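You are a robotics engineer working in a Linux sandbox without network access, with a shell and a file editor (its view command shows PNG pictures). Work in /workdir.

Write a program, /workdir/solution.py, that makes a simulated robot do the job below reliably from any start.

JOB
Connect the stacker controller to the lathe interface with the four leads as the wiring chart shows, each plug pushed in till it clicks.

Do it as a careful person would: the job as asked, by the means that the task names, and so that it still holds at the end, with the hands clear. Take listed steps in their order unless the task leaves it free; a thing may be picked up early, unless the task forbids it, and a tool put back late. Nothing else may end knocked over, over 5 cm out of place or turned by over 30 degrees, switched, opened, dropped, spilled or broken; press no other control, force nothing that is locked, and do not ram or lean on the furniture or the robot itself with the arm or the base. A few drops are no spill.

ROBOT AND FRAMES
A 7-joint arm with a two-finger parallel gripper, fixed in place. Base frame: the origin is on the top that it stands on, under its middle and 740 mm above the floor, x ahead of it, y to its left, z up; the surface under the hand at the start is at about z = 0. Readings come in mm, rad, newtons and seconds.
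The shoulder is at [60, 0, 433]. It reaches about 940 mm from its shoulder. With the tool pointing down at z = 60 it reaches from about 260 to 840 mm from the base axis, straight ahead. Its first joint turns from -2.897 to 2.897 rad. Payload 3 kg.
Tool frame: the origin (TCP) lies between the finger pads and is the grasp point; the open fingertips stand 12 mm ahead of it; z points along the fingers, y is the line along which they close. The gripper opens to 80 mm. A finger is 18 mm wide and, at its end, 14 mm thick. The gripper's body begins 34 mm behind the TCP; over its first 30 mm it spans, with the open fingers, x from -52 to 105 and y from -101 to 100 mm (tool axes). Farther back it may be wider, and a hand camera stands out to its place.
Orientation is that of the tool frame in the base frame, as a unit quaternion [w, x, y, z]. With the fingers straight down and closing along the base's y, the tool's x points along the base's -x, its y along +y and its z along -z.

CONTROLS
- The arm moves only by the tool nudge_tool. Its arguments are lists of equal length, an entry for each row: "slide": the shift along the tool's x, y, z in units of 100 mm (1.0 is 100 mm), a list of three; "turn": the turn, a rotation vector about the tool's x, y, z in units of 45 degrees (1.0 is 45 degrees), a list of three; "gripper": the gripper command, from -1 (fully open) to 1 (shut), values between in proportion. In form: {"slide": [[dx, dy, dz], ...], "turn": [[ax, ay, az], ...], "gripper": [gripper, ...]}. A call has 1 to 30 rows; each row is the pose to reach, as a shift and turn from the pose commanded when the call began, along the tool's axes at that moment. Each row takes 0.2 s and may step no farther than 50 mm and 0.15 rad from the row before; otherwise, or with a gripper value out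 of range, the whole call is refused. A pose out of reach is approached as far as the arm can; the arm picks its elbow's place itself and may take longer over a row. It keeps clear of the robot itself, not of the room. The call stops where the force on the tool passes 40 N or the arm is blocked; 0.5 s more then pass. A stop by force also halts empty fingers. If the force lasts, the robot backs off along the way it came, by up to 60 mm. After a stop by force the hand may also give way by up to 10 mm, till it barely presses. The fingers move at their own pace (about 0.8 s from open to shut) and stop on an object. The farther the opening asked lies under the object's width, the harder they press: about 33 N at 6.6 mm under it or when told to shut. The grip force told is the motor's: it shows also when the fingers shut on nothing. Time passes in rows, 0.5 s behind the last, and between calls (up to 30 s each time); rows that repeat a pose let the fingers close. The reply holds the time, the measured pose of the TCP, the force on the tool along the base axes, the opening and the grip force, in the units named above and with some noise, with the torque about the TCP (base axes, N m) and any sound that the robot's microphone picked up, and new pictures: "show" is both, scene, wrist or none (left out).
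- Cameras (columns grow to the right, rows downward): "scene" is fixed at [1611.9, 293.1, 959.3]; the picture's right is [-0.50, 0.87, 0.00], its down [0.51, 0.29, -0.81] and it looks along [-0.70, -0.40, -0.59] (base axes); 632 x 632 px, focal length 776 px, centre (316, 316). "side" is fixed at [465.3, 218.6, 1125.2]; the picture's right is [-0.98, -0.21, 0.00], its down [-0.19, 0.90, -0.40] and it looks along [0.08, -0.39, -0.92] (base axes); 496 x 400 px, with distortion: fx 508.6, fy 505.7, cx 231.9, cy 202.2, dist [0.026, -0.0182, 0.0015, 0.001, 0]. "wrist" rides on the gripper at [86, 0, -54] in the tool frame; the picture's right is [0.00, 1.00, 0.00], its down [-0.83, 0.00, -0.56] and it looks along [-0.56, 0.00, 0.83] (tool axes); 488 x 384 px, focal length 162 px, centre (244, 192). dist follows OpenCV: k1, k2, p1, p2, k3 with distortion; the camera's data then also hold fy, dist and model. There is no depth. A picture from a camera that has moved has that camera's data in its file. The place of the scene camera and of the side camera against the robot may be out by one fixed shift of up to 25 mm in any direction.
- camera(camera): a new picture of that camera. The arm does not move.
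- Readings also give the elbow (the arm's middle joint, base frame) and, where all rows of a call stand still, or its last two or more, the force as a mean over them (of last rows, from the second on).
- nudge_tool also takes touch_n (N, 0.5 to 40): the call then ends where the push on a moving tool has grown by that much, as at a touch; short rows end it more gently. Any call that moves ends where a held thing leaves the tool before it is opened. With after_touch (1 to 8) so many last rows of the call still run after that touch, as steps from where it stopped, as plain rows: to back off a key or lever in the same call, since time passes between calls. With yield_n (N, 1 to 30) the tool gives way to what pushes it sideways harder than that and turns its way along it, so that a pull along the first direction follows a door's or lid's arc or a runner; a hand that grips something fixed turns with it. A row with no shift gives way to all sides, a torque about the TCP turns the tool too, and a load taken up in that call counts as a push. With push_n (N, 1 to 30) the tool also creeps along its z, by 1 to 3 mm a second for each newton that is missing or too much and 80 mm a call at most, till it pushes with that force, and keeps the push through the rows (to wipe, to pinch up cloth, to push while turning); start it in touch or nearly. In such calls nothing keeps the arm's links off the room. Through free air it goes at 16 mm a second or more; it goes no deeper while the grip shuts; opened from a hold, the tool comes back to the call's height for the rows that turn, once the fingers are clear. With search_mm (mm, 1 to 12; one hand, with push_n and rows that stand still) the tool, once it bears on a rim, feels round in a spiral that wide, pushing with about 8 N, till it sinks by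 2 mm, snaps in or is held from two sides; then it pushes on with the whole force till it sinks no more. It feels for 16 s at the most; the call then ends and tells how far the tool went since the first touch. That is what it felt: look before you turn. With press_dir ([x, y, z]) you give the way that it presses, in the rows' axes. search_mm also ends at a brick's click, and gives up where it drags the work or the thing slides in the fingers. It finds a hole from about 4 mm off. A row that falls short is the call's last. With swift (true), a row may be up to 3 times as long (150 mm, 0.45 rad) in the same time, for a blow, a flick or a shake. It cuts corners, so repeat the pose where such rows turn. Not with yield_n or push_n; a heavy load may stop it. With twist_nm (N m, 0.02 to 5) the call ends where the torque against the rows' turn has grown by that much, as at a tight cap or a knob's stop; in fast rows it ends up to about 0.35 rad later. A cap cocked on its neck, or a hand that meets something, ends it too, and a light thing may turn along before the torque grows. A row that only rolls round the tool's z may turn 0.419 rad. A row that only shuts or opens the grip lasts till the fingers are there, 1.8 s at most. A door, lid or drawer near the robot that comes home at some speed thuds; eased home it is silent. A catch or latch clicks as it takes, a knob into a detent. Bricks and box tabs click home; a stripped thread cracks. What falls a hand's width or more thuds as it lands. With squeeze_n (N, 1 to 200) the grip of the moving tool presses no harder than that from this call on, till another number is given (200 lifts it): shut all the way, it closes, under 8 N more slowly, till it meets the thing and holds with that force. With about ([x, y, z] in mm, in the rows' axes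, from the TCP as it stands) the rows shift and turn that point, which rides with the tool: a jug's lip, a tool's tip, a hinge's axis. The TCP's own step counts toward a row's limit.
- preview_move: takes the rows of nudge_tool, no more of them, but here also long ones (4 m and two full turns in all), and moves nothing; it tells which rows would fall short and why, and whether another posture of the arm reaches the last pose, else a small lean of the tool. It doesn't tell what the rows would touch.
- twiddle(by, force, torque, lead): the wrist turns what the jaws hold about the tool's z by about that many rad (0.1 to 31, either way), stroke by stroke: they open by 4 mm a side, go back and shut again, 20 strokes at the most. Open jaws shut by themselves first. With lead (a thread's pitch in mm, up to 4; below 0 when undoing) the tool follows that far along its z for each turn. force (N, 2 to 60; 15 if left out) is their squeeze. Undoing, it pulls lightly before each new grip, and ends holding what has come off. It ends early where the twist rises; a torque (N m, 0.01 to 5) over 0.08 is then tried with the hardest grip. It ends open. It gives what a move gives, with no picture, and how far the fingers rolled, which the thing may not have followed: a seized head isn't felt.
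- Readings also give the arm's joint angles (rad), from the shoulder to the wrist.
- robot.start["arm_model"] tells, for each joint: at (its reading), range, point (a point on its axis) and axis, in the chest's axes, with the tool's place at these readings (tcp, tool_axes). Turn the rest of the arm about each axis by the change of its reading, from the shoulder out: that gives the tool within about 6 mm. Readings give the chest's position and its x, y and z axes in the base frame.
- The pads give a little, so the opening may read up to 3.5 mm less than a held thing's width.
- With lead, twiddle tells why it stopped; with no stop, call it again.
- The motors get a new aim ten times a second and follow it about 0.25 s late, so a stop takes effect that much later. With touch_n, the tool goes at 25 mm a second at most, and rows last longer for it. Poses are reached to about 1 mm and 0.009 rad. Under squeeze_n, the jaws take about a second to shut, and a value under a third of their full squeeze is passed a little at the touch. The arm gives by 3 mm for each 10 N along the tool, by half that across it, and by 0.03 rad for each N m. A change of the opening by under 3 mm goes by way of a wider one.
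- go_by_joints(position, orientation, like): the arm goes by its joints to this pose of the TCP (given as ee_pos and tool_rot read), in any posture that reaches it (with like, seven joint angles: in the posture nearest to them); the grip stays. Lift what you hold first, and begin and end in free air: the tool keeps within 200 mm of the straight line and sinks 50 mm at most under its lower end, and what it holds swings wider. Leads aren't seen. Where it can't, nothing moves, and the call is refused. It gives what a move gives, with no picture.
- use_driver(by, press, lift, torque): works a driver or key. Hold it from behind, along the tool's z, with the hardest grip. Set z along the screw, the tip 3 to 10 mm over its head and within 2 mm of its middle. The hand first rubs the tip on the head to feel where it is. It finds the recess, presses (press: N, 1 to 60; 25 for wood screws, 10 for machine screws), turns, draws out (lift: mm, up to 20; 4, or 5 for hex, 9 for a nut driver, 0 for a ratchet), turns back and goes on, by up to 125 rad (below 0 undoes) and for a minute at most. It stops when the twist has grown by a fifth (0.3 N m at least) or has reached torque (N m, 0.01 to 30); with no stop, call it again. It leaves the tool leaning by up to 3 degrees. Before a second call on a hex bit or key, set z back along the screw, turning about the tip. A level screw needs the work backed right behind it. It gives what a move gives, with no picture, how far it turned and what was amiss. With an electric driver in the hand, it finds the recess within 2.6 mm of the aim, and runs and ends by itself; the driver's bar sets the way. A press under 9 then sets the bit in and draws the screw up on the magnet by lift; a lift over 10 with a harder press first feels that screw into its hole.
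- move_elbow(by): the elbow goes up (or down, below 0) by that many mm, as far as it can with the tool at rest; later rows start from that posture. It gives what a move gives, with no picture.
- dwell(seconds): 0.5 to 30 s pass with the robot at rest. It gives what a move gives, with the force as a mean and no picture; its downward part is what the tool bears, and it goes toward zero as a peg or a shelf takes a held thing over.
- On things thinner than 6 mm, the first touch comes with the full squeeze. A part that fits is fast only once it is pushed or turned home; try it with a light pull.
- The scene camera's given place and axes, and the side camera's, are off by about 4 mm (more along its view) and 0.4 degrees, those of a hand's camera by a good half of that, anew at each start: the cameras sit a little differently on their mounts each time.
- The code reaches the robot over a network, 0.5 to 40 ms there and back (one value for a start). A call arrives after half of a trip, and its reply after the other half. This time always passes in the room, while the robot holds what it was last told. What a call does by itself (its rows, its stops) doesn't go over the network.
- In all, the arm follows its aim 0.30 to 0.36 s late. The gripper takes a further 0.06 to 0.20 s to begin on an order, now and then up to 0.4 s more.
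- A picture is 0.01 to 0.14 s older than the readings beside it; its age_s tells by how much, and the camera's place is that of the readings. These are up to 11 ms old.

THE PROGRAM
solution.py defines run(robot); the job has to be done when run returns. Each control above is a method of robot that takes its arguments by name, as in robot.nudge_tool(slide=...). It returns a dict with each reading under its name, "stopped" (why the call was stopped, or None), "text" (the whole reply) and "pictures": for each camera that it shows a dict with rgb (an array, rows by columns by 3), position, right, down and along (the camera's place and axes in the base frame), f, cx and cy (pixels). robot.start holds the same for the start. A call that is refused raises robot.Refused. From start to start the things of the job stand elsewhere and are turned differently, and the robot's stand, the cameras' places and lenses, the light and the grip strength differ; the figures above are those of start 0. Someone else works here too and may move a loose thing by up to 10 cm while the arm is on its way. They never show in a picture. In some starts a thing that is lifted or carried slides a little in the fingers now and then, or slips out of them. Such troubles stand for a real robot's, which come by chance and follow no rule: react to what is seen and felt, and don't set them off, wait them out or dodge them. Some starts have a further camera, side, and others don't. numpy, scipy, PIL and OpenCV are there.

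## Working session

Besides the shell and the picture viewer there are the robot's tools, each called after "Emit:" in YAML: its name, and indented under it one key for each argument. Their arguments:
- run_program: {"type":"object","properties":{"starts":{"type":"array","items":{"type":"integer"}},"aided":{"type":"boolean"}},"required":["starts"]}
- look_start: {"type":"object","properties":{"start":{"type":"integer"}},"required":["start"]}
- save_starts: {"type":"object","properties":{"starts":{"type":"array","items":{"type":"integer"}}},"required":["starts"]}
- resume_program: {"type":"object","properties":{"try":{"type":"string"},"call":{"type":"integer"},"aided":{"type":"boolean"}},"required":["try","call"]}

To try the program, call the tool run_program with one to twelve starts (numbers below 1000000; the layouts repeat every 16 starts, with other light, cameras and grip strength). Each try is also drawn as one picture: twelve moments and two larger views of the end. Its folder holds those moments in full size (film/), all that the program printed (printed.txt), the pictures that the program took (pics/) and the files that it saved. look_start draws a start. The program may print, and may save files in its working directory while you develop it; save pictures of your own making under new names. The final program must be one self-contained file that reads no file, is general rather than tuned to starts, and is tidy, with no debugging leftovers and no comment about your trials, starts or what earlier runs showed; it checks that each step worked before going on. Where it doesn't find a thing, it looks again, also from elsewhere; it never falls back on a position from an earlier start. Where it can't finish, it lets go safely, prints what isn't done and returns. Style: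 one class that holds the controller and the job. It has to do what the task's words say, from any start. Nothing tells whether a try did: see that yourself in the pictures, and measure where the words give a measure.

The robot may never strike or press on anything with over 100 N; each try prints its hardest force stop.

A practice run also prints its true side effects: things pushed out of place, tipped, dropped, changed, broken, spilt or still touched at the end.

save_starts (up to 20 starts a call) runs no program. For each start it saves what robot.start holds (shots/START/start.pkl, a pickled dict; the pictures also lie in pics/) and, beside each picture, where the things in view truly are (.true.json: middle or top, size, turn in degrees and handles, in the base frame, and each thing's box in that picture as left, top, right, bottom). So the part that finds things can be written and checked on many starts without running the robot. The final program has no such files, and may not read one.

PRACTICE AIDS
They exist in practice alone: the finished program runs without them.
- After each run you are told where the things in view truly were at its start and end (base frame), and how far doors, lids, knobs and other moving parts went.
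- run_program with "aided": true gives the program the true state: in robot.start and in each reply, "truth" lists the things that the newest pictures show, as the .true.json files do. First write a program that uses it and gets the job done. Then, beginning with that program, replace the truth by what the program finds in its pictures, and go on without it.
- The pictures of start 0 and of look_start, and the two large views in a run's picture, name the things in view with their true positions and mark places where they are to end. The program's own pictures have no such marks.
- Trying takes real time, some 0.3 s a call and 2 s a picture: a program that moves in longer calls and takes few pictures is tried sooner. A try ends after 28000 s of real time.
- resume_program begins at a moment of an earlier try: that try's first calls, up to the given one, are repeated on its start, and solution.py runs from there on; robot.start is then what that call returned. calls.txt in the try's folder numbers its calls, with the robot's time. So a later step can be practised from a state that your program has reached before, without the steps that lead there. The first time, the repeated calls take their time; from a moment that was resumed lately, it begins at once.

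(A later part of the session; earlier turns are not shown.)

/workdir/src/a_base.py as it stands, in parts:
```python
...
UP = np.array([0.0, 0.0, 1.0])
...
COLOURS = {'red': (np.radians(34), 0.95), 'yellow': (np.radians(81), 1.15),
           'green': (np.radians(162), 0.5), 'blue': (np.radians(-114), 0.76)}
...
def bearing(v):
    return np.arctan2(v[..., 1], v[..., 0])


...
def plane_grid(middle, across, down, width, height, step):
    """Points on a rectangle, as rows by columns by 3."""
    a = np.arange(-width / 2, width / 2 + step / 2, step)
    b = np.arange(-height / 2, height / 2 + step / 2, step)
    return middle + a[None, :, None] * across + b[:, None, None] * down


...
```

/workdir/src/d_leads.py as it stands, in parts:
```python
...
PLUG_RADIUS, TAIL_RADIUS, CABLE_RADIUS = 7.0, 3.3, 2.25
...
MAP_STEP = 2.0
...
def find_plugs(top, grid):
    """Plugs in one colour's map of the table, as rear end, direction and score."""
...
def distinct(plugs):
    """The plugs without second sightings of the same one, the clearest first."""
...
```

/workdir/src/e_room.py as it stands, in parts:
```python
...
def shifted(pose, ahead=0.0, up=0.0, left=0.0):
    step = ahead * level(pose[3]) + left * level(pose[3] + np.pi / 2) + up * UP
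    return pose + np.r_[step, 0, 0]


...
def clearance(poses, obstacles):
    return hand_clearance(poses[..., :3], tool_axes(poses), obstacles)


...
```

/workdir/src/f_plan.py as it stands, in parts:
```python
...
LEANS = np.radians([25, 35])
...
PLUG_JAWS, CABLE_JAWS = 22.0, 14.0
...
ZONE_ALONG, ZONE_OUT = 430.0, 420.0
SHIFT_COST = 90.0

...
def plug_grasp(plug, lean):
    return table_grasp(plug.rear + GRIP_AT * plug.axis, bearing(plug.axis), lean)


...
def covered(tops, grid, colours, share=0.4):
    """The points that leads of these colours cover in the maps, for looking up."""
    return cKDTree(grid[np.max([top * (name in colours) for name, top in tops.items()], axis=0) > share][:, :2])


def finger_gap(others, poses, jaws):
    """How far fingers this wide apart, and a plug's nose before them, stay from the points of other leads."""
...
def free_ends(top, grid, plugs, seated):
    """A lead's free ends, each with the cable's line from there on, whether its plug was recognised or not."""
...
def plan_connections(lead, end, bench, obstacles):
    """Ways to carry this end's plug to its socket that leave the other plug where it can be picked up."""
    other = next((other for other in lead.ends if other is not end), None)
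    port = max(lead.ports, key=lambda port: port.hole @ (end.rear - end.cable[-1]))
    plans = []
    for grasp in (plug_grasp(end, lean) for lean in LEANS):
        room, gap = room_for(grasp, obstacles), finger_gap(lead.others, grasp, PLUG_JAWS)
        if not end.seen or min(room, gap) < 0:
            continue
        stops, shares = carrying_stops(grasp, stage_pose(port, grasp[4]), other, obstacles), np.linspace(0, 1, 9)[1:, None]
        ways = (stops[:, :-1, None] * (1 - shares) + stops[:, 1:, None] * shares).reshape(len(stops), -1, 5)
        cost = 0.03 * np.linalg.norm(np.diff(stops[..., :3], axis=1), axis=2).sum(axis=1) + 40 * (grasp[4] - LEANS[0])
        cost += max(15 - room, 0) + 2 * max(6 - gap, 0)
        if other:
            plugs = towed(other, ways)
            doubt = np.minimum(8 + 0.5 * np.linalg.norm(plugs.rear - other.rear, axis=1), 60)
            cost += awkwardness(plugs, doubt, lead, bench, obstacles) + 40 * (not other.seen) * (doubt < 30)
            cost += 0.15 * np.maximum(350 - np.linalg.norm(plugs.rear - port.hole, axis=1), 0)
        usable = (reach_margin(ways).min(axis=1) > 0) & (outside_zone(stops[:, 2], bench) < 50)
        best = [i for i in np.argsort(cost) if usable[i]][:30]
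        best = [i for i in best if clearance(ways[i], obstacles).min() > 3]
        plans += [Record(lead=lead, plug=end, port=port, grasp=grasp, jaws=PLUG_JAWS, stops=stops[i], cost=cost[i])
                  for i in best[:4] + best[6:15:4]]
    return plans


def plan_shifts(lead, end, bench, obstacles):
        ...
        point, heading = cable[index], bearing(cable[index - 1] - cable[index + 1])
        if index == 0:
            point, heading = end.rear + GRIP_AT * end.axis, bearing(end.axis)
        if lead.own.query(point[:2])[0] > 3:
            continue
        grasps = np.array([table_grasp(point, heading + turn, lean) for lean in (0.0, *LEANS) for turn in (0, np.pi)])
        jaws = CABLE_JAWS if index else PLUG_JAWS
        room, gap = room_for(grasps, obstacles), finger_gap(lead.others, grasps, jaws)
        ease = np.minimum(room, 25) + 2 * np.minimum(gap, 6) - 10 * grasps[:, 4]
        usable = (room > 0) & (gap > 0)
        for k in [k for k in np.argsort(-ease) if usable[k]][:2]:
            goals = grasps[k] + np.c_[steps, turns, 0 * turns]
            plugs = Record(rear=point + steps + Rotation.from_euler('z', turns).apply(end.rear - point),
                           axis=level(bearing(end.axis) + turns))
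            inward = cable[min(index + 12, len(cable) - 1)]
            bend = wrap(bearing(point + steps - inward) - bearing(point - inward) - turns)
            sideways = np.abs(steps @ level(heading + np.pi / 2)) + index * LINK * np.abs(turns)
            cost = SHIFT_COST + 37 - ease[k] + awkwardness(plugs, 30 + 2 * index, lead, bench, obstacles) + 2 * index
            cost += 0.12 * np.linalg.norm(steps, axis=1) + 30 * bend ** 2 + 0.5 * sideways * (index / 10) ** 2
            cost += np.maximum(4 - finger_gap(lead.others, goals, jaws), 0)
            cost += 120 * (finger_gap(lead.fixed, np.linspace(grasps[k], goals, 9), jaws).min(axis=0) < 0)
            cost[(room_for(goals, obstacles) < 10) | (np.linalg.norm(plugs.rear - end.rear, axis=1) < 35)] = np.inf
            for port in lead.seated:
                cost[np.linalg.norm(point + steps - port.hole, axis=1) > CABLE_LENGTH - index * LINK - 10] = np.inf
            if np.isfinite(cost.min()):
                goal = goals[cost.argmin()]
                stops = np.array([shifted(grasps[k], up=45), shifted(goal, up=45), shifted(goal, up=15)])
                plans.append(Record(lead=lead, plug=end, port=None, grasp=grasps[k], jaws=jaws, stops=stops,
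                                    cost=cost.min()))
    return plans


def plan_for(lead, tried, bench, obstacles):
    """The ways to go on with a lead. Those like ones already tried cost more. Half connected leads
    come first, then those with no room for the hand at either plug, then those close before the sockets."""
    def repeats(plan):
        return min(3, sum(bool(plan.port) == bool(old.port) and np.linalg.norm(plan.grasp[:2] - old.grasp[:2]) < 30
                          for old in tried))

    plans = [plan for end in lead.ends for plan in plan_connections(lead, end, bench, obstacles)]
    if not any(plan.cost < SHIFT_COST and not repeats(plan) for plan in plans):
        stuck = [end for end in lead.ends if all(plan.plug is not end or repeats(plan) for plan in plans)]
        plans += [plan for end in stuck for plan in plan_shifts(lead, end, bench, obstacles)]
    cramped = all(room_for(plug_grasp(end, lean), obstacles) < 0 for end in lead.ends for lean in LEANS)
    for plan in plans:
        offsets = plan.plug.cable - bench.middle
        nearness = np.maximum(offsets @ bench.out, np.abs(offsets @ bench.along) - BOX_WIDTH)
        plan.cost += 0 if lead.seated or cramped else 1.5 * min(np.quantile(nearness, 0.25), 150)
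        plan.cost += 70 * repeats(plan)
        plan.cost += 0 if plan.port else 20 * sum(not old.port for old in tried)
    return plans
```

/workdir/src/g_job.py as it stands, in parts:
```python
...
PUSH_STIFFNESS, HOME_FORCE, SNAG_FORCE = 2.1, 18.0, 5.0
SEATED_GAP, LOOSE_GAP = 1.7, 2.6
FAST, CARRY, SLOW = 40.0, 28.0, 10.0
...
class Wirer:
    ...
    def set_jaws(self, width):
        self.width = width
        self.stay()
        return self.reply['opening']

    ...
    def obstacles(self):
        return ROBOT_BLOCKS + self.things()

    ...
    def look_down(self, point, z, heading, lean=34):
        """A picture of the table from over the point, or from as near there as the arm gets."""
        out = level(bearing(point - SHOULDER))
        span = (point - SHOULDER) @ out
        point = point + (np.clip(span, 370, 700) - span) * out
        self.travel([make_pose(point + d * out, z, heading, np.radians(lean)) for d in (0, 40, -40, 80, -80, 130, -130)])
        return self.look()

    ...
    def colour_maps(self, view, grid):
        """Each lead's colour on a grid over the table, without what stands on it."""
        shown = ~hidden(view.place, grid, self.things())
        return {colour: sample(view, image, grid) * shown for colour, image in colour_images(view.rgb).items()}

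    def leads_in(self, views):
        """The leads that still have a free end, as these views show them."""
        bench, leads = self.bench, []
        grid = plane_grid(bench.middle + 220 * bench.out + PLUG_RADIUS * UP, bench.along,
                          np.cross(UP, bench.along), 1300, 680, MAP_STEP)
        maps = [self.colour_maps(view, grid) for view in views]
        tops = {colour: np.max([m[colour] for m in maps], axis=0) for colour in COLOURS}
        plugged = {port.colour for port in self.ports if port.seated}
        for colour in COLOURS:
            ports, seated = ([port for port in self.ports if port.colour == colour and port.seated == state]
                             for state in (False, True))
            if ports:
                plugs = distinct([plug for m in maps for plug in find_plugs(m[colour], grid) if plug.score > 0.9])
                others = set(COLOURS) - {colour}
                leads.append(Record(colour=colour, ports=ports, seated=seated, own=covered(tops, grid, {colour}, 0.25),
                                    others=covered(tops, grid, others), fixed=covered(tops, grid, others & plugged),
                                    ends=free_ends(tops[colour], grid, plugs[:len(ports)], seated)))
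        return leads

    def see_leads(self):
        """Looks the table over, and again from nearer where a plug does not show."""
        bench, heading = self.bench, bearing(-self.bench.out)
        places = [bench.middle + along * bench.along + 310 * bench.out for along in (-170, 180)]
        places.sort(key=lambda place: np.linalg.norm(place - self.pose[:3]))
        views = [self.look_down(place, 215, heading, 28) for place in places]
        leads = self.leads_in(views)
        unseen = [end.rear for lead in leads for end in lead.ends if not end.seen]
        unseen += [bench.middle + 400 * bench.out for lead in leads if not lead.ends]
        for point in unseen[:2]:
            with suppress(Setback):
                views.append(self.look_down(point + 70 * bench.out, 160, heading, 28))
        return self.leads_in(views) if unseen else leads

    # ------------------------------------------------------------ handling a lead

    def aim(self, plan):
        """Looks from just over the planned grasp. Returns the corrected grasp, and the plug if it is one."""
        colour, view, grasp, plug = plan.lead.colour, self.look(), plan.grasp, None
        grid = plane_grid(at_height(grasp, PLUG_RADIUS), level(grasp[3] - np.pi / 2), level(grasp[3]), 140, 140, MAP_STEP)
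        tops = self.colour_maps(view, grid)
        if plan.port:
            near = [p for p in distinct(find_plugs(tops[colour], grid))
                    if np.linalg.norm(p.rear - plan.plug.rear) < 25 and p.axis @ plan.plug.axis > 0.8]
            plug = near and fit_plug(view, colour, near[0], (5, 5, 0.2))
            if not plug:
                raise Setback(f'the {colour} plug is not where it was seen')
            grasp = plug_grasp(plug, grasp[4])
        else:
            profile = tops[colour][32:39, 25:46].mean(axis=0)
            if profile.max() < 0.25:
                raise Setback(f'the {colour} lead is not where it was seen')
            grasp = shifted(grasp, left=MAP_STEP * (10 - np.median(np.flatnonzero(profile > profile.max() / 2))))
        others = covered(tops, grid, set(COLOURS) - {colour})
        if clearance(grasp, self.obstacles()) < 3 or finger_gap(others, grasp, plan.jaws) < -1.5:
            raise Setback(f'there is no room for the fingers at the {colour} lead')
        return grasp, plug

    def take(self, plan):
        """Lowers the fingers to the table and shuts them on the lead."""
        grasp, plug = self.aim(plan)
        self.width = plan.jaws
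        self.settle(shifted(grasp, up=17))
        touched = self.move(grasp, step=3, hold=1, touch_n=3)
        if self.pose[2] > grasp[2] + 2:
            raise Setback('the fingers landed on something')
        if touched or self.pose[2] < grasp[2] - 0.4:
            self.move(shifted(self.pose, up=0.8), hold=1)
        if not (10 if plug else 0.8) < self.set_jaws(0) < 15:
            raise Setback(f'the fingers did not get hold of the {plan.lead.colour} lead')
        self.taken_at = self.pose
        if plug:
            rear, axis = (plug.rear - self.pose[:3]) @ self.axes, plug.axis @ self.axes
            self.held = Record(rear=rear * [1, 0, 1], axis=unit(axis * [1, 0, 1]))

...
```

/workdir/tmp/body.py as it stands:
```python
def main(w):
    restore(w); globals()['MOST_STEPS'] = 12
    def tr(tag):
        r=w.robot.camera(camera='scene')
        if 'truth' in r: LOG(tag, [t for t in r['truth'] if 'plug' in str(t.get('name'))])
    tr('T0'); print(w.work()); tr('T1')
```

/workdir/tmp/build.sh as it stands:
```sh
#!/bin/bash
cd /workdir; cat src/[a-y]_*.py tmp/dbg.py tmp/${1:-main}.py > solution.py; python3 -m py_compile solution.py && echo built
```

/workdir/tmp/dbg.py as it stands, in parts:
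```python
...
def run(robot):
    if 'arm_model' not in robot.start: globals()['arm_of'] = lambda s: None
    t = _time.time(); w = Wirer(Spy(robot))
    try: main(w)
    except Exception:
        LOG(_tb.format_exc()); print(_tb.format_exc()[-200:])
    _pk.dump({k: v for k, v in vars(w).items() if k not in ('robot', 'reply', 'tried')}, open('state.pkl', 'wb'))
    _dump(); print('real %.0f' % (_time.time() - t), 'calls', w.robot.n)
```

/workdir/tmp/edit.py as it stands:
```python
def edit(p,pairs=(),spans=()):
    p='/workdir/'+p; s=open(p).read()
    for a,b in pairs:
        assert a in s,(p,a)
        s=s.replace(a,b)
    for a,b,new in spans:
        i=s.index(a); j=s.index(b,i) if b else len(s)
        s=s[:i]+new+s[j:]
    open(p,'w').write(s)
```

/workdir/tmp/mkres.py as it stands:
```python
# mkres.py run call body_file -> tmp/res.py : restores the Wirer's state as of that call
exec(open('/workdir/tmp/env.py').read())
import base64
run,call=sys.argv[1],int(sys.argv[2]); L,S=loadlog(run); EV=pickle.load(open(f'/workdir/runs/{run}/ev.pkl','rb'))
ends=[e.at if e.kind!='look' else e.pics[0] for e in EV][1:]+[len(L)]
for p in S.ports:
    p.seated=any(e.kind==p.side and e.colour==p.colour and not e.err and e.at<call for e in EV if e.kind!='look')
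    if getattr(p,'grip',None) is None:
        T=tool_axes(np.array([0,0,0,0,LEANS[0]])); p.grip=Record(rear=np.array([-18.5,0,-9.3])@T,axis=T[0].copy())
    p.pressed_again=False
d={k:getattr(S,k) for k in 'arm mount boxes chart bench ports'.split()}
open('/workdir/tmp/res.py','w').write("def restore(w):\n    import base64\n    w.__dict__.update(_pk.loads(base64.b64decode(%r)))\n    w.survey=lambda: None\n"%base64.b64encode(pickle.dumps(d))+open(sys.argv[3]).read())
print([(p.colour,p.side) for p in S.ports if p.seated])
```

```bash
cd /workdir && sed -i "s/('robot', 'reply', 'tried')/('robot', 'reply', 'tried', 'survey')/" tmp/dbg.py; head -90 runs/016_start5/log.txt | cut -c1-230; grep "^T[01]" runs/016_start5/log.txt | cut -c1-2500
```

```text
   #1 camera pic 1
T0 [{'name': 'yellow plug', 'centre': [660.0, -285.0, 50.0], 'size': [14.0, 14.0, 53.0], 'yaw': 180.0, 'tilt': 90, 'foot_top_z': [43.0, 57.0]}, {'name': 'yellow plug', 'centre': [340.0, -284.0, 49.0], 'size': [14.0, 14.0, 53.0], '
> check_seats
   #2 nudge 9  t 478.4 [355.6, -222.1, 136.0] F [0.4, -0.3, -0.4] w 21.7 j [-0.9  0.3  0.3  2.7 -1.8  0.5 -0.4]  
   #3 camera pic 3
= fit_plug {rear=[ 340.6 -258.7   50. ] axis=<-91.1,0.0>} (0.1s)
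= gap_at 1.45 (0.1s)
= fit_plug {rear=[ 241.6 -254.    50. ] axis=<-92.5,0.0>} (0.1s)
= gap_at 5.89 (0.1s)
= fit_plug {rear=[ 390.5 -259.    50. ] axis=<-90.4,0.0>} (0.1s)
= gap_at 1.25 (0.1s)
= fit_plug {rear=[ 290.7 -258.4   50. ] axis=<-90.3,0.0>} (0.1s)
= gap_at 1.63 (0.1s)
> press_again
   #4 nudge 7  t 480.8 [241.1, -262.3, 99.6] F [-0.4, -0.4, -0.7] w 21.7 j [-1.2  0.4  0.2  2.7 -2.4  0.4 -0.2]  
   #5 nudge 4  t 482.3 [240.7, -274.1, 79.0] F [-0.2, 0.0, 0.1] w 21.7 j [-1.2  0.5  0.2  2.6 -2.4  0.4 -0.2]  
   #6 nudge 2  t 483.3 [240.0, -273.3, 78.9] F [-0.2, 0.1, 0.5] w 21.7 j [-1.2  0.5  0.2  2.7 -2.4  0.4 -0.2]  
   #7 nudge 2  t 484.4 [240.2, -271.8, 78.9] F [-0.2, -0.3, 0.2] w 21.7 j [-1.2  0.4  0.2  2.7 -2.4  0.5 -0.2]  
   #8 nudge 6 {'touch_n': 4} t 486.2 [240.5, -272.1, 59.8] F [0.2, 0.1, 0.6] w 21.7 j [-1.2  0.5  0.2  2.6 -2.5  0.5 -0.2]  
   #9 nudge 3  t 487.7 [240.5, -272.0, 59.7] F [-0.7, 1.0, 0.9] w 13.1 j [-1.2  0.5  0.2  2.6 -2.5  0.5 -0.2]  
> push_home
= depth_in 5.57 (0.0s)
= push_force 0.21 (0.0s)
   #10 nudge 10  t 490.4 [240.1, -277.0, 60.5] F [0.8, 22.6, 4.9] w 13.1 j [-1.2  0.5  0.2  2.6 -2.5  0.4 -0.2]  
= depth_in 10.36 (0.0s)
= push_force 22.16 (0.0s)
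   #11 nudge 4  t 491.8 [240.2, -277.2, 60.7] F [-2.5, 29.4, 7.1] w 13.1 j [-1.2  0.5  0.2  2.6 -2.5  0.4 -0.2]  
= push_force 29.60 (0.0s)
   #12 nudge 9  t 494.2 [240.4, -276.7, 60.0] F [-4.2, 3.8, 3.1] w 13.1 j [-1.2  0.5  0.2  2.6 -2.5  0.5 -0.2]  
= depth_in 10.23 (0.0s)
= push_home False (0.0s)
   #13 nudge 3  t 496.5 [240.5, -276.8, 60.0] F [-0.1, 0.4, -0.8] w 22.2 j [-1.2  0.5  0.2  2.6 -2.5  0.5 -0.2]  
   #14 nudge 5  t 498.2 [240.7, -268.9, 99.1] F [0.1, 0.2, -0.3] w 22.2 j [-1.2  0.4  0.2  2.7 -2.4  0.4 -0.2]  
   #15 nudge 12  t 501.2 [584.9, -190.6, 132.6] F [0.1, -0.2, 0.8] w 22.2 j [-0.7  0.6  0.5  2.1 -1.3  0.8 -0.8]  
   #16 camera pic 16
= fit_plug {rear=[ 660.3 -258.7   50. ] axis=<-89.5,0.0>} (0.1s)
= gap_at 1.72 (0.1s)
= fit_plug None (0.0s)
= fit_plug None (0.0s)
= fit_plug {rear=[ 560.2 -258.6   50. ] axis=<-90.1,0.0>} (0.1s)
= gap_at 1.56 (0.1s)
= fit_plug {rear=[ 513.1 -256.3   50. ] axis=<-94.2,0.0>} (0.1s)
= gap_at 3.76 (0.1s)
   #17 nudge 5  t 503.2 [540.4, -191.1, 149.9] F [-0.4, 0.6, 0.8] w 22.2 j [-0.8  0.5  0.5  2.3 -1.4  0.7 -0.7]  
   #18 camera pic 18
= fit_plug None (0.0s)
= fit_plug None (0.0s)
   #19 nudge 6  t 505.1 [630.6, -192.2, 151.5] F [0.1, 0.0, 0.4] w 22.2 j [-0.7  0.7  0.5  2.  -1.3  0.8 -0.9]  
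   #20 camera pic 20
= fit_plug None (0.0s)
= fit_plug None (0.0s)
> press_again
   #21 nudge 6  t 507.0 [659.2, -270.2, 99.4] F [-0.3, 0.2, -0.3] w 22.2 j [-0.7  0.9  0.4  1.7 -1.2  0.8 -1.1]  
   #22 nudge 4  t 508.5 [660.7, -275.6, 79.2] F [-0.1, -0.2, 0.1] w 22.2 j [-0.7  0.9  0.4  1.7 -1.2  0.7 -1. ]  
   #23 nudge 2  t 509.5 [660.4, -277.5, 79.7] F [0.6, 0.2, 0.4] w 22.2 j [-0.8  1.   0.4  1.7 -1.3  0.8 -1.1]  
   #24 nudge 7 {'touch_n': 4} t 511.6 [661.4, -276.8, 59.5] F [0.2, -1.0, -0.2] w 22.2 j [-0.7  1.   0.4  1.7 -1.3  0.7 -1. ]  
   #25 nudge 3  t 513.0 [660.3, -276.5, 59.0] F [-2.9, 0.6, 0.5] w 13.0 j [-0.7  1.   0.4  1.7 -1.3  0.7 -1. ]  
> push_home
= depth_in 9.53 (0.0s)
= push_force 0.80 (0.0s)
   #26 nudge 8  t 515.3 [660.4, -276.7, 59.2] F [-12.3, 21.8, 6.2] w 13.0 j [-0.7  1.   0.4  1.7 -1.3  0.7 -1.1]  
= depth_in 9.62 (0.0s)
= push_force 21.01 (0.0s)
   #27 nudge 5  t 516.9 [660.5, -276.8, 59.2] F [-16.9, 29.9, 6.9] w 13.0 j [-0.7  1.   0.4  1.7 -1.3  0.7 -1.1]  
= push_force 30.02 (0.0s)
   #28 nudge 9  t 519.4 [660.4, -276.6, 58.9] F [-4.8, 5.8, -0.6] w 13.0 j [-0.7  1.   0.4  1.7 -1.3  0.7 -1. ]  
= depth_in 9.59 (0.0s)
= push_home False (0.0s)
   #29 nudge 3  t 521.3 [660.4, -276.5, 58.9] F [-0.3, 0.1, -0.3] w 21.6 j [-0.7  1.   0.4  1.7 -1.3  0.7 -1. ]  
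   #30 nudge 5  t 522.9 [662.9, -271.4, 98.7] F [-1.1, 0.2, 0.5] w 21.6 j [-0.7  0.9  0.4  1.7 -1.2  0.7 -1.1]  
> press_again
   #31 nudge 7  t 525.0 [509.0, -266.3, 100.7] F [0.2, 0.2, -0.2] w 21.6 j [-0.9  0.6  0.3  2.2 -1.5  0.6 -0.8]  
   #32 nudge 4  t 526.4 [510.5, -275.4, 78.6] F [0.2, -1.0, -0.1] w 21.6 j [-0.9  0.7  0.3  2.2 -1.5  0.5 -0.8]  
   #33 nudge 2  t 527.5 [510.2, -275.4, 79.3] F [-0.5, -0.4, -0.4] w 21.6 j [-0.9  0.7  0.3  2.2 -1.5  0.5 -0.8]  
   #34 nudge 6 {'touch_n': 4} t 529.3 [509.9, -274.8, 60.1] F [-0.5, 0.9, -0.1] w 21.6 j [-0.9  0.7  0.3  2.1 -1.6  0.5 -0.7]  
   #35 nudge 3  t 530.8 [509.8, -274.8, 60.2] F [-0.8, 0.0, 0.2] w 13.1 j [-0.9  0.7  0.3  2.1 -1.6  0.5 -0.7]  
> push_home
= depth_in 8.17 (0.0s)
= push_force 0.18 (0.0s)
   #36 nudge 9  t 533.2 [510.3, -277.3, 60.5] F [-6.4, 20.3, 5.7] w 13.1 j [-0.9  0.7  0.3  2.1 -1.5  0.5 -0.8]  
= depth_in 10.60 (0.0s)
= push_force 19.76 (0.0s)
   #37 nudge 5  t 534.9 [510.2, -277.4, 60.5] F [-6.7, 28.3, 6.3] w 13.1 j [-0.9  0.7  0.3  2.1 -1.6  0.5 -0.8]  
= push_force 28.02 (0.0s)
   #38 nudge 9  t 537.4 [510.3, -277.2, 60.2] F [-2.6, 4.1, 0.4] w 13.1 j [-0.8  0.7  0.3  2.1 -1.6  0.5 -0.7]  
= depth_in 10.57 (0.0s)
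= push_home True (0.0s)
   #39 nudge 3  t 539.2 [510.3, -277.1, 60.2] F [0.5, 0.5, 0.4] w 22.0 j [-0.8  0.7  0.3  2.1 -1.6  0.5 -0.7]  
   #40 nudge 5  t 540.9 [510.2, -270.7, 98.5] F [-0.5, -0.4, 0.0] w 22.0 j [-0.9  0.6  0.3  2.2 -1.5  0.5 -0.8]  
= check_seats False (0.8s)
T0 [{'name': 'yellow plug', 'centre': [660.0, -285.0, 50.0], 'size': [14.0, 14.0, 53.0], 'yaw': 180.0, 'tilt': 90, 'foot_top_z': [43.0, 57.0]}, {'name': 'yellow plug', 'centre': [340.0, -284.0, 49.0], 'size': [14.0, 14.0, 53.0], 'yaw': -177.0, 'tilt': 93, 'foot_top_z': [38.0, 60.0]}, {'name': 'blue plug', 'centre': [587.0, -200.0, 7.0], 'size': [14.0, 14.0, 53.0], 'yaw': -160.0, 'tilt': 90, 'foot_top_z': [0.0, 14.0]}, {'name': 'blue plug', 'centre': [240.0, -280.0, 49.0], 'size': [14.0, 14.0, 53.0], 'yaw': 132.0, 'tilt': 93, 'foot_top_z': [40.0, 57.0]}, {'name': 'red plug', 'centre': [560.0, -285.0, 50.0], 'size': [14.0, 14.0, 53.0], 'yaw': -28.0, 'tilt': 90, 'foot_top_z': [43.0, 57.0]}, {'name': 'red plug', 'centre': [390.0, -285.0, 50.0], 'size': [14.0, 14.0, 53.0], 'yaw': -119.0, 'tilt': 90, 'foot_top_z': [43.0, 57.0]}, {'name': 'green plug', 'centre': [511.0, -282.0, 49.0], 'size': [14.0, 14.0, 53.0], 'yaw': -33.0, 'tilt': 92, 'foot_top_z': [41.0, 57.0]}, {'name': 'green plug', 'centre': [290.0, -284.0, 50.0], 'size': [14.0, 14.0, 53.0], 'yaw': 90.0, 'tilt': 91, 'foot_top_z': [42.0, 57.0]}]
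T1 [{'name': 'yellow plug', 'centre': [660.0, -285.0, 50.0], 'size': [14.0, 14.0, 53.0], 'yaw': 179.0, 'tilt': 91, 'foot_top_z': [42.0, 57.0]}, {'name': 'yellow plug', 'centre': [340.0, -284.0, 49.0], 'size': [14.0, 14.0, 53.0], 'yaw': -178.0, 'tilt': 92, 'foot_top_z': [38.0, 60.0]}, {'name': 'blue plug', 'centre': [587.0, -200.0, 7.0], 'size': [14.0, 14.0, 53.0], 'yaw': -161.0, 'tilt': 90, 'foot_top_z': [0.0, 14.0]}, {'name': 'blue plug', 'centre': [240.0, -284.0, 49.0], 'size': [14.0, 14.0, 53.0], 'yaw': 129.0, 'tilt': 92, 'foot_top_z': [41.0, 57.0]}, {'name': 'red plug', 'centre': [560.0, -285.0, 50.0], 'size': [14.0, 14.0, 53.0], 'yaw': -30.0, 'tilt': 90, 'foot_top_z': [43.0, 57.0]}, {'name': 'red plug', 'centre': [390.0, -285.0, 50.0], 'size': [14.0, 14.0, 53.0], 'yaw': -126.0, 'tilt': 90, 'foot_top_z': [43.0, 57.0]}, {'name': 'green plug', 'centre': [510.0, -285.0, 49.0], 'size': [14.0, 14.0, 53.0], 'yaw': -32.0, 'tilt': 91, 'foot_top_z': [42.0, 57.0]}, {'name': 'green plug', 'centre': [290.0, -284.0, 50.0], 'size': [14.0, 14.0, 53.0], 'yaw': 90.0, 'tilt': 91, 'foot_top_z': [42.0, 57.0]}]
```

View /workdir/runs/016_start5/film.png

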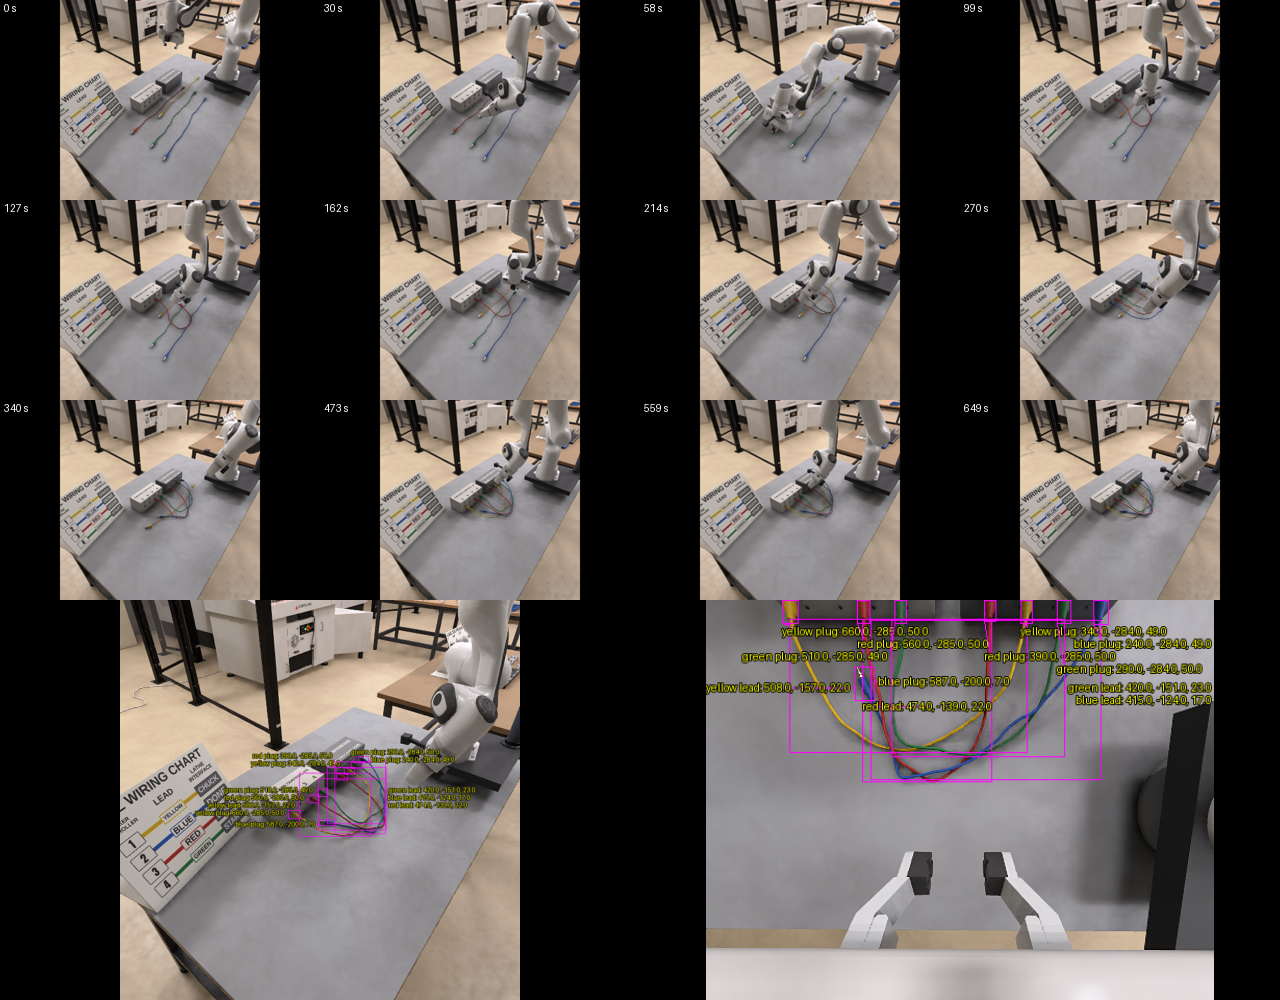

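```bash
cd /workdir && cat > tmp/e1.py <<'EOF'
exec(open('/workdir/tmp/edit.py').read())
edit('src/g_job.py', pairs=[
("SEATED_GAP, LOOSE_GAP = 1.7, 2.6", "SEATED_GAP, LOOSE_GAP = 2.3, 3.2"),
("""        if clearance(grasp, self.obstacles()) < 3 or finger_gap(others, grasp, plan.jaws) < -1.5:
""", """        if clearance(grasp, self.obstacles()) < 3 or (finger_gap(others, grasp, plan.jaws) < -1.5 and not plan.crowded):
"""),
("""        if self.pose[2] > grasp[2] + 2:
""", """        if self.pose[2] > grasp[2] + (5 if plan.jaws == PLUG_JAWS and not plan.port else 2):
"""),
("""        if not (10 if plug else 0.8) < self.set_jaws(0) < 15:
""", """        least, most = (10, 15) if plan.jaws == PLUG_JAWS else (0.8, 5.5)
        if not least < self.set_jaws(0) < most:
"""),
], spans=[("    def leads_in(self, views):", "    # ------------------------------------------------------------ handling a lead", '''    def leads_in(self, views):
        """The leads that still have a free end, as these views show them."""
        bench, leads = self.bench, []
        grid = plane_grid(bench.middle + 220 * bench.out + PLUG_RADIUS * UP, bench.along,
                          np.cross(UP, bench.along), 1300, 680, MAP_STEP)
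        maps = [self.colour_maps(view, grid) for view in views]
        tops = {colour: np.max([m[colour] for m in maps], axis=0) for colour in COLOURS}
        nearest = np.argmin([np.linalg.norm(grid - view.place, axis=2) for view in views], axis=0)
        steepest = {colour: np.choose(nearest, [m[colour] for m in maps]) for colour in COLOURS}
        plugged = {port.colour for port in self.ports if port.seated}
        shown = {colour: steepest[colour] if colour in plugged else tops[colour] for colour in COLOURS}
        for colour in COLOURS:
            ports, seated = ([port for port in self.ports if port.colour == colour and port.seated == state]
                             for state in (False, True))
            if ports:
                plugs = distinct([plug for m in maps for plug in find_plugs(m[colour], grid) if plug.score > 0.9])
                others = set(COLOURS) - {colour}
                leads.append(Record(colour=colour, ports=ports, seated=seated, own=covered(tops, grid, {colour}, 0.25),
                                    others=covered(shown, grid, others), fixed=covered(shown, grid, others & plugged),
                                    ends=free_ends(tops[colour], grid, plugs[:len(ports)], seated)))
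        return leads

    def see_leads(self):
        """Looks the table over, and again from nearer where a plug does not show or lies among plugged leads."""
        bench, heading = self.bench, bearing(-self.bench.out)
        places = [bench.middle + along * bench.along + 310 * bench.out for along in (-170, 180)]
        places.sort(key=lambda place: np.linalg.norm(place - self.pose[:3]))
        views = [self.look_down(place, 215, heading, 28) for place in places]
        leads = self.leads_in(views)
        unclear = [end.rear for lead in sorted(leads, key=lambda lead: not lead.seated) for end in lead.ends
                   if not end.seen or finger_gap(lead.fixed, plug_grasp(end, LEANS[0]), PLUG_JAWS) < 5]
        unclear += [bench.middle + 400 * bench.out for lead in leads if not lead.ends]
        for point in unclear[:2]:
            with suppress(Setback):
                views.append(self.look_down(point + 60 * bench.out, 160, heading, 28))
        return self.leads_in(views) if unclear else leads

''')])
edit('src/f_plan.py', pairs=[
("SHIFT_COST = 90.0", "SHIFT_COST, CROWDED_COST = 90.0, 190.0"),
("        if not end.seen or min(room, gap) < 0:", "        if not end.seen or room < 0:"),
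("        cost += max(15 - room, 0) + 2 * max(6 - gap, 0)\n", "        cost += max(15 - room, 0) + 2 * max(6 - gap, 0) + CROWDED_COST * (gap < 0)\n"),
("""        plans += [Record(lead=lead, plug=end, port=port, grasp=grasp, jaws=PLUG_JAWS, stops=stops[i], cost=cost[i])
                  for i in best[:4] + best[6:15:4]]""", """        plans += [Record(lead=lead, plug=end, port=port, grasp=grasp, jaws=PLUG_JAWS, crowded=gap < 0,
                         stops=stops[i], cost=cost[i]) for i in best[:4] + best[6:15:4]]"""),
("""        ease = np.minimum(room, 25) + 2 * np.minimum(gap, 6) - 10 * grasps[:, 4]
        usable = (room > 0) & (gap > 0)
        for k in [k for k in np.argsort(-ease) if usable[k]][:2]:""", """        ease = np.minimum(room, 25) + 2 * np.minimum(gap, 6) - 10 * grasps[:, 4] - CROWDED_COST * (gap < 0)
        for k in [k for k in np.argsort(-ease) if room[k] > 0][:2]:"""),
("""                stops = np.array([shifted(grasps[k], up=45), shifted(goal, up=45), shifted(goal, up=15)])
                plans.append(Record(lead=lead, plug=end, port=None, grasp=grasps[k], jaws=jaws, stops=stops,
                                    cost=cost.min()))""", """                stops = np.array([shifted(grasps[k], up=55), shifted(goal, up=55), shifted(goal, up=15)])
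                plans.append(Record(lead=lead, plug=end, port=None, grasp=grasps[k], jaws=jaws, crowded=gap[k] < 0,
                                    stops=stops, cost=cost.min()))"""),
("if all(plan.plug is not end or repeats(plan) for plan in plans)]", "if all(plan.plug is not end or plan.crowded or repeats(plan) for plan in plans)]"),
])
EOF
python3 tmp/e1.py; python3 tmp/mkres.py 015_start5 246 tmp/body.py && tmp/build.sh res
```

```text
[('yellow', 'stacker'), ('yellow', 'lathe'), ('blue', 'stacker'), ('blue', 'lathe'), ('red', 'stacker'), ('red', 'lathe'), ('green', 'stacker'), ('green', 'lathe')]
built
```

Emit:
resume_program:
  try: "015_start5"
  call: 245

```text
start 5: the program ran to its end; ended at 579 s after 60 calls; force stops 0; side effects: none; picture: runs/017_start5/film.png
truly, at the start (base frame, mm): yellow lead middle [350.0, -206.0, 3.0]; yellow plug middle [634.0, -190.0, 7.0], turned -86.0 degrees; yellow plug middle [66.0, -221.0, 7.0], turned -85.0 degrees; blue lead middle [572.0, -9.0, 3.0]; blue plug middle [855.0, 20.0, 7.0], turned -83.0 degrees; blue plug middle [289.0, -39.0, 7.0], turned -83.0 degrees; red lead middle [552.0, -238.0, 3.0]; red plug middle [836.0, -234.0, 7.0], turned -88.0 degrees; red plug middle [267.0, -242.0, 7.0], turned -88.0 degrees; green lead middle [554.0, -109.0, 3.0]; green plug middle [837.0, -82.0, 7.0], turned -83.0 degrees; green plug middle [270.0, -137.0, 7.0], turned -83.0 degrees
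truly, at the end (base frame, mm): yellow lead middle [504.0, -158.0, 22.0]; yellow plug middle [660.0, -285.0, 50.0], turned 180.0 degrees; yellow plug middle [340.0, -284.0, 49.0], turned -178.0 degrees; blue lead middle [443.0, -171.0, 32.0]; blue plug middle [610.0, -285.0, 50.0], turned 77.0 degrees; red lead middle [475.0, -140.0, 21.0]; red plug middle [560.0, -285.0, 50.0], turned -35.0 degrees; red plug middle [390.0, -285.0, 50.0], turned -144.0 degrees; green lead middle [421.0, -150.0, 23.0]; green plug middle [510.0, -285.0, 50.0], turned -38.0 degrees
True
real 77 calls 60
```

```bash
cd /workdir && tmp/build.sh main
```

```text
built
```

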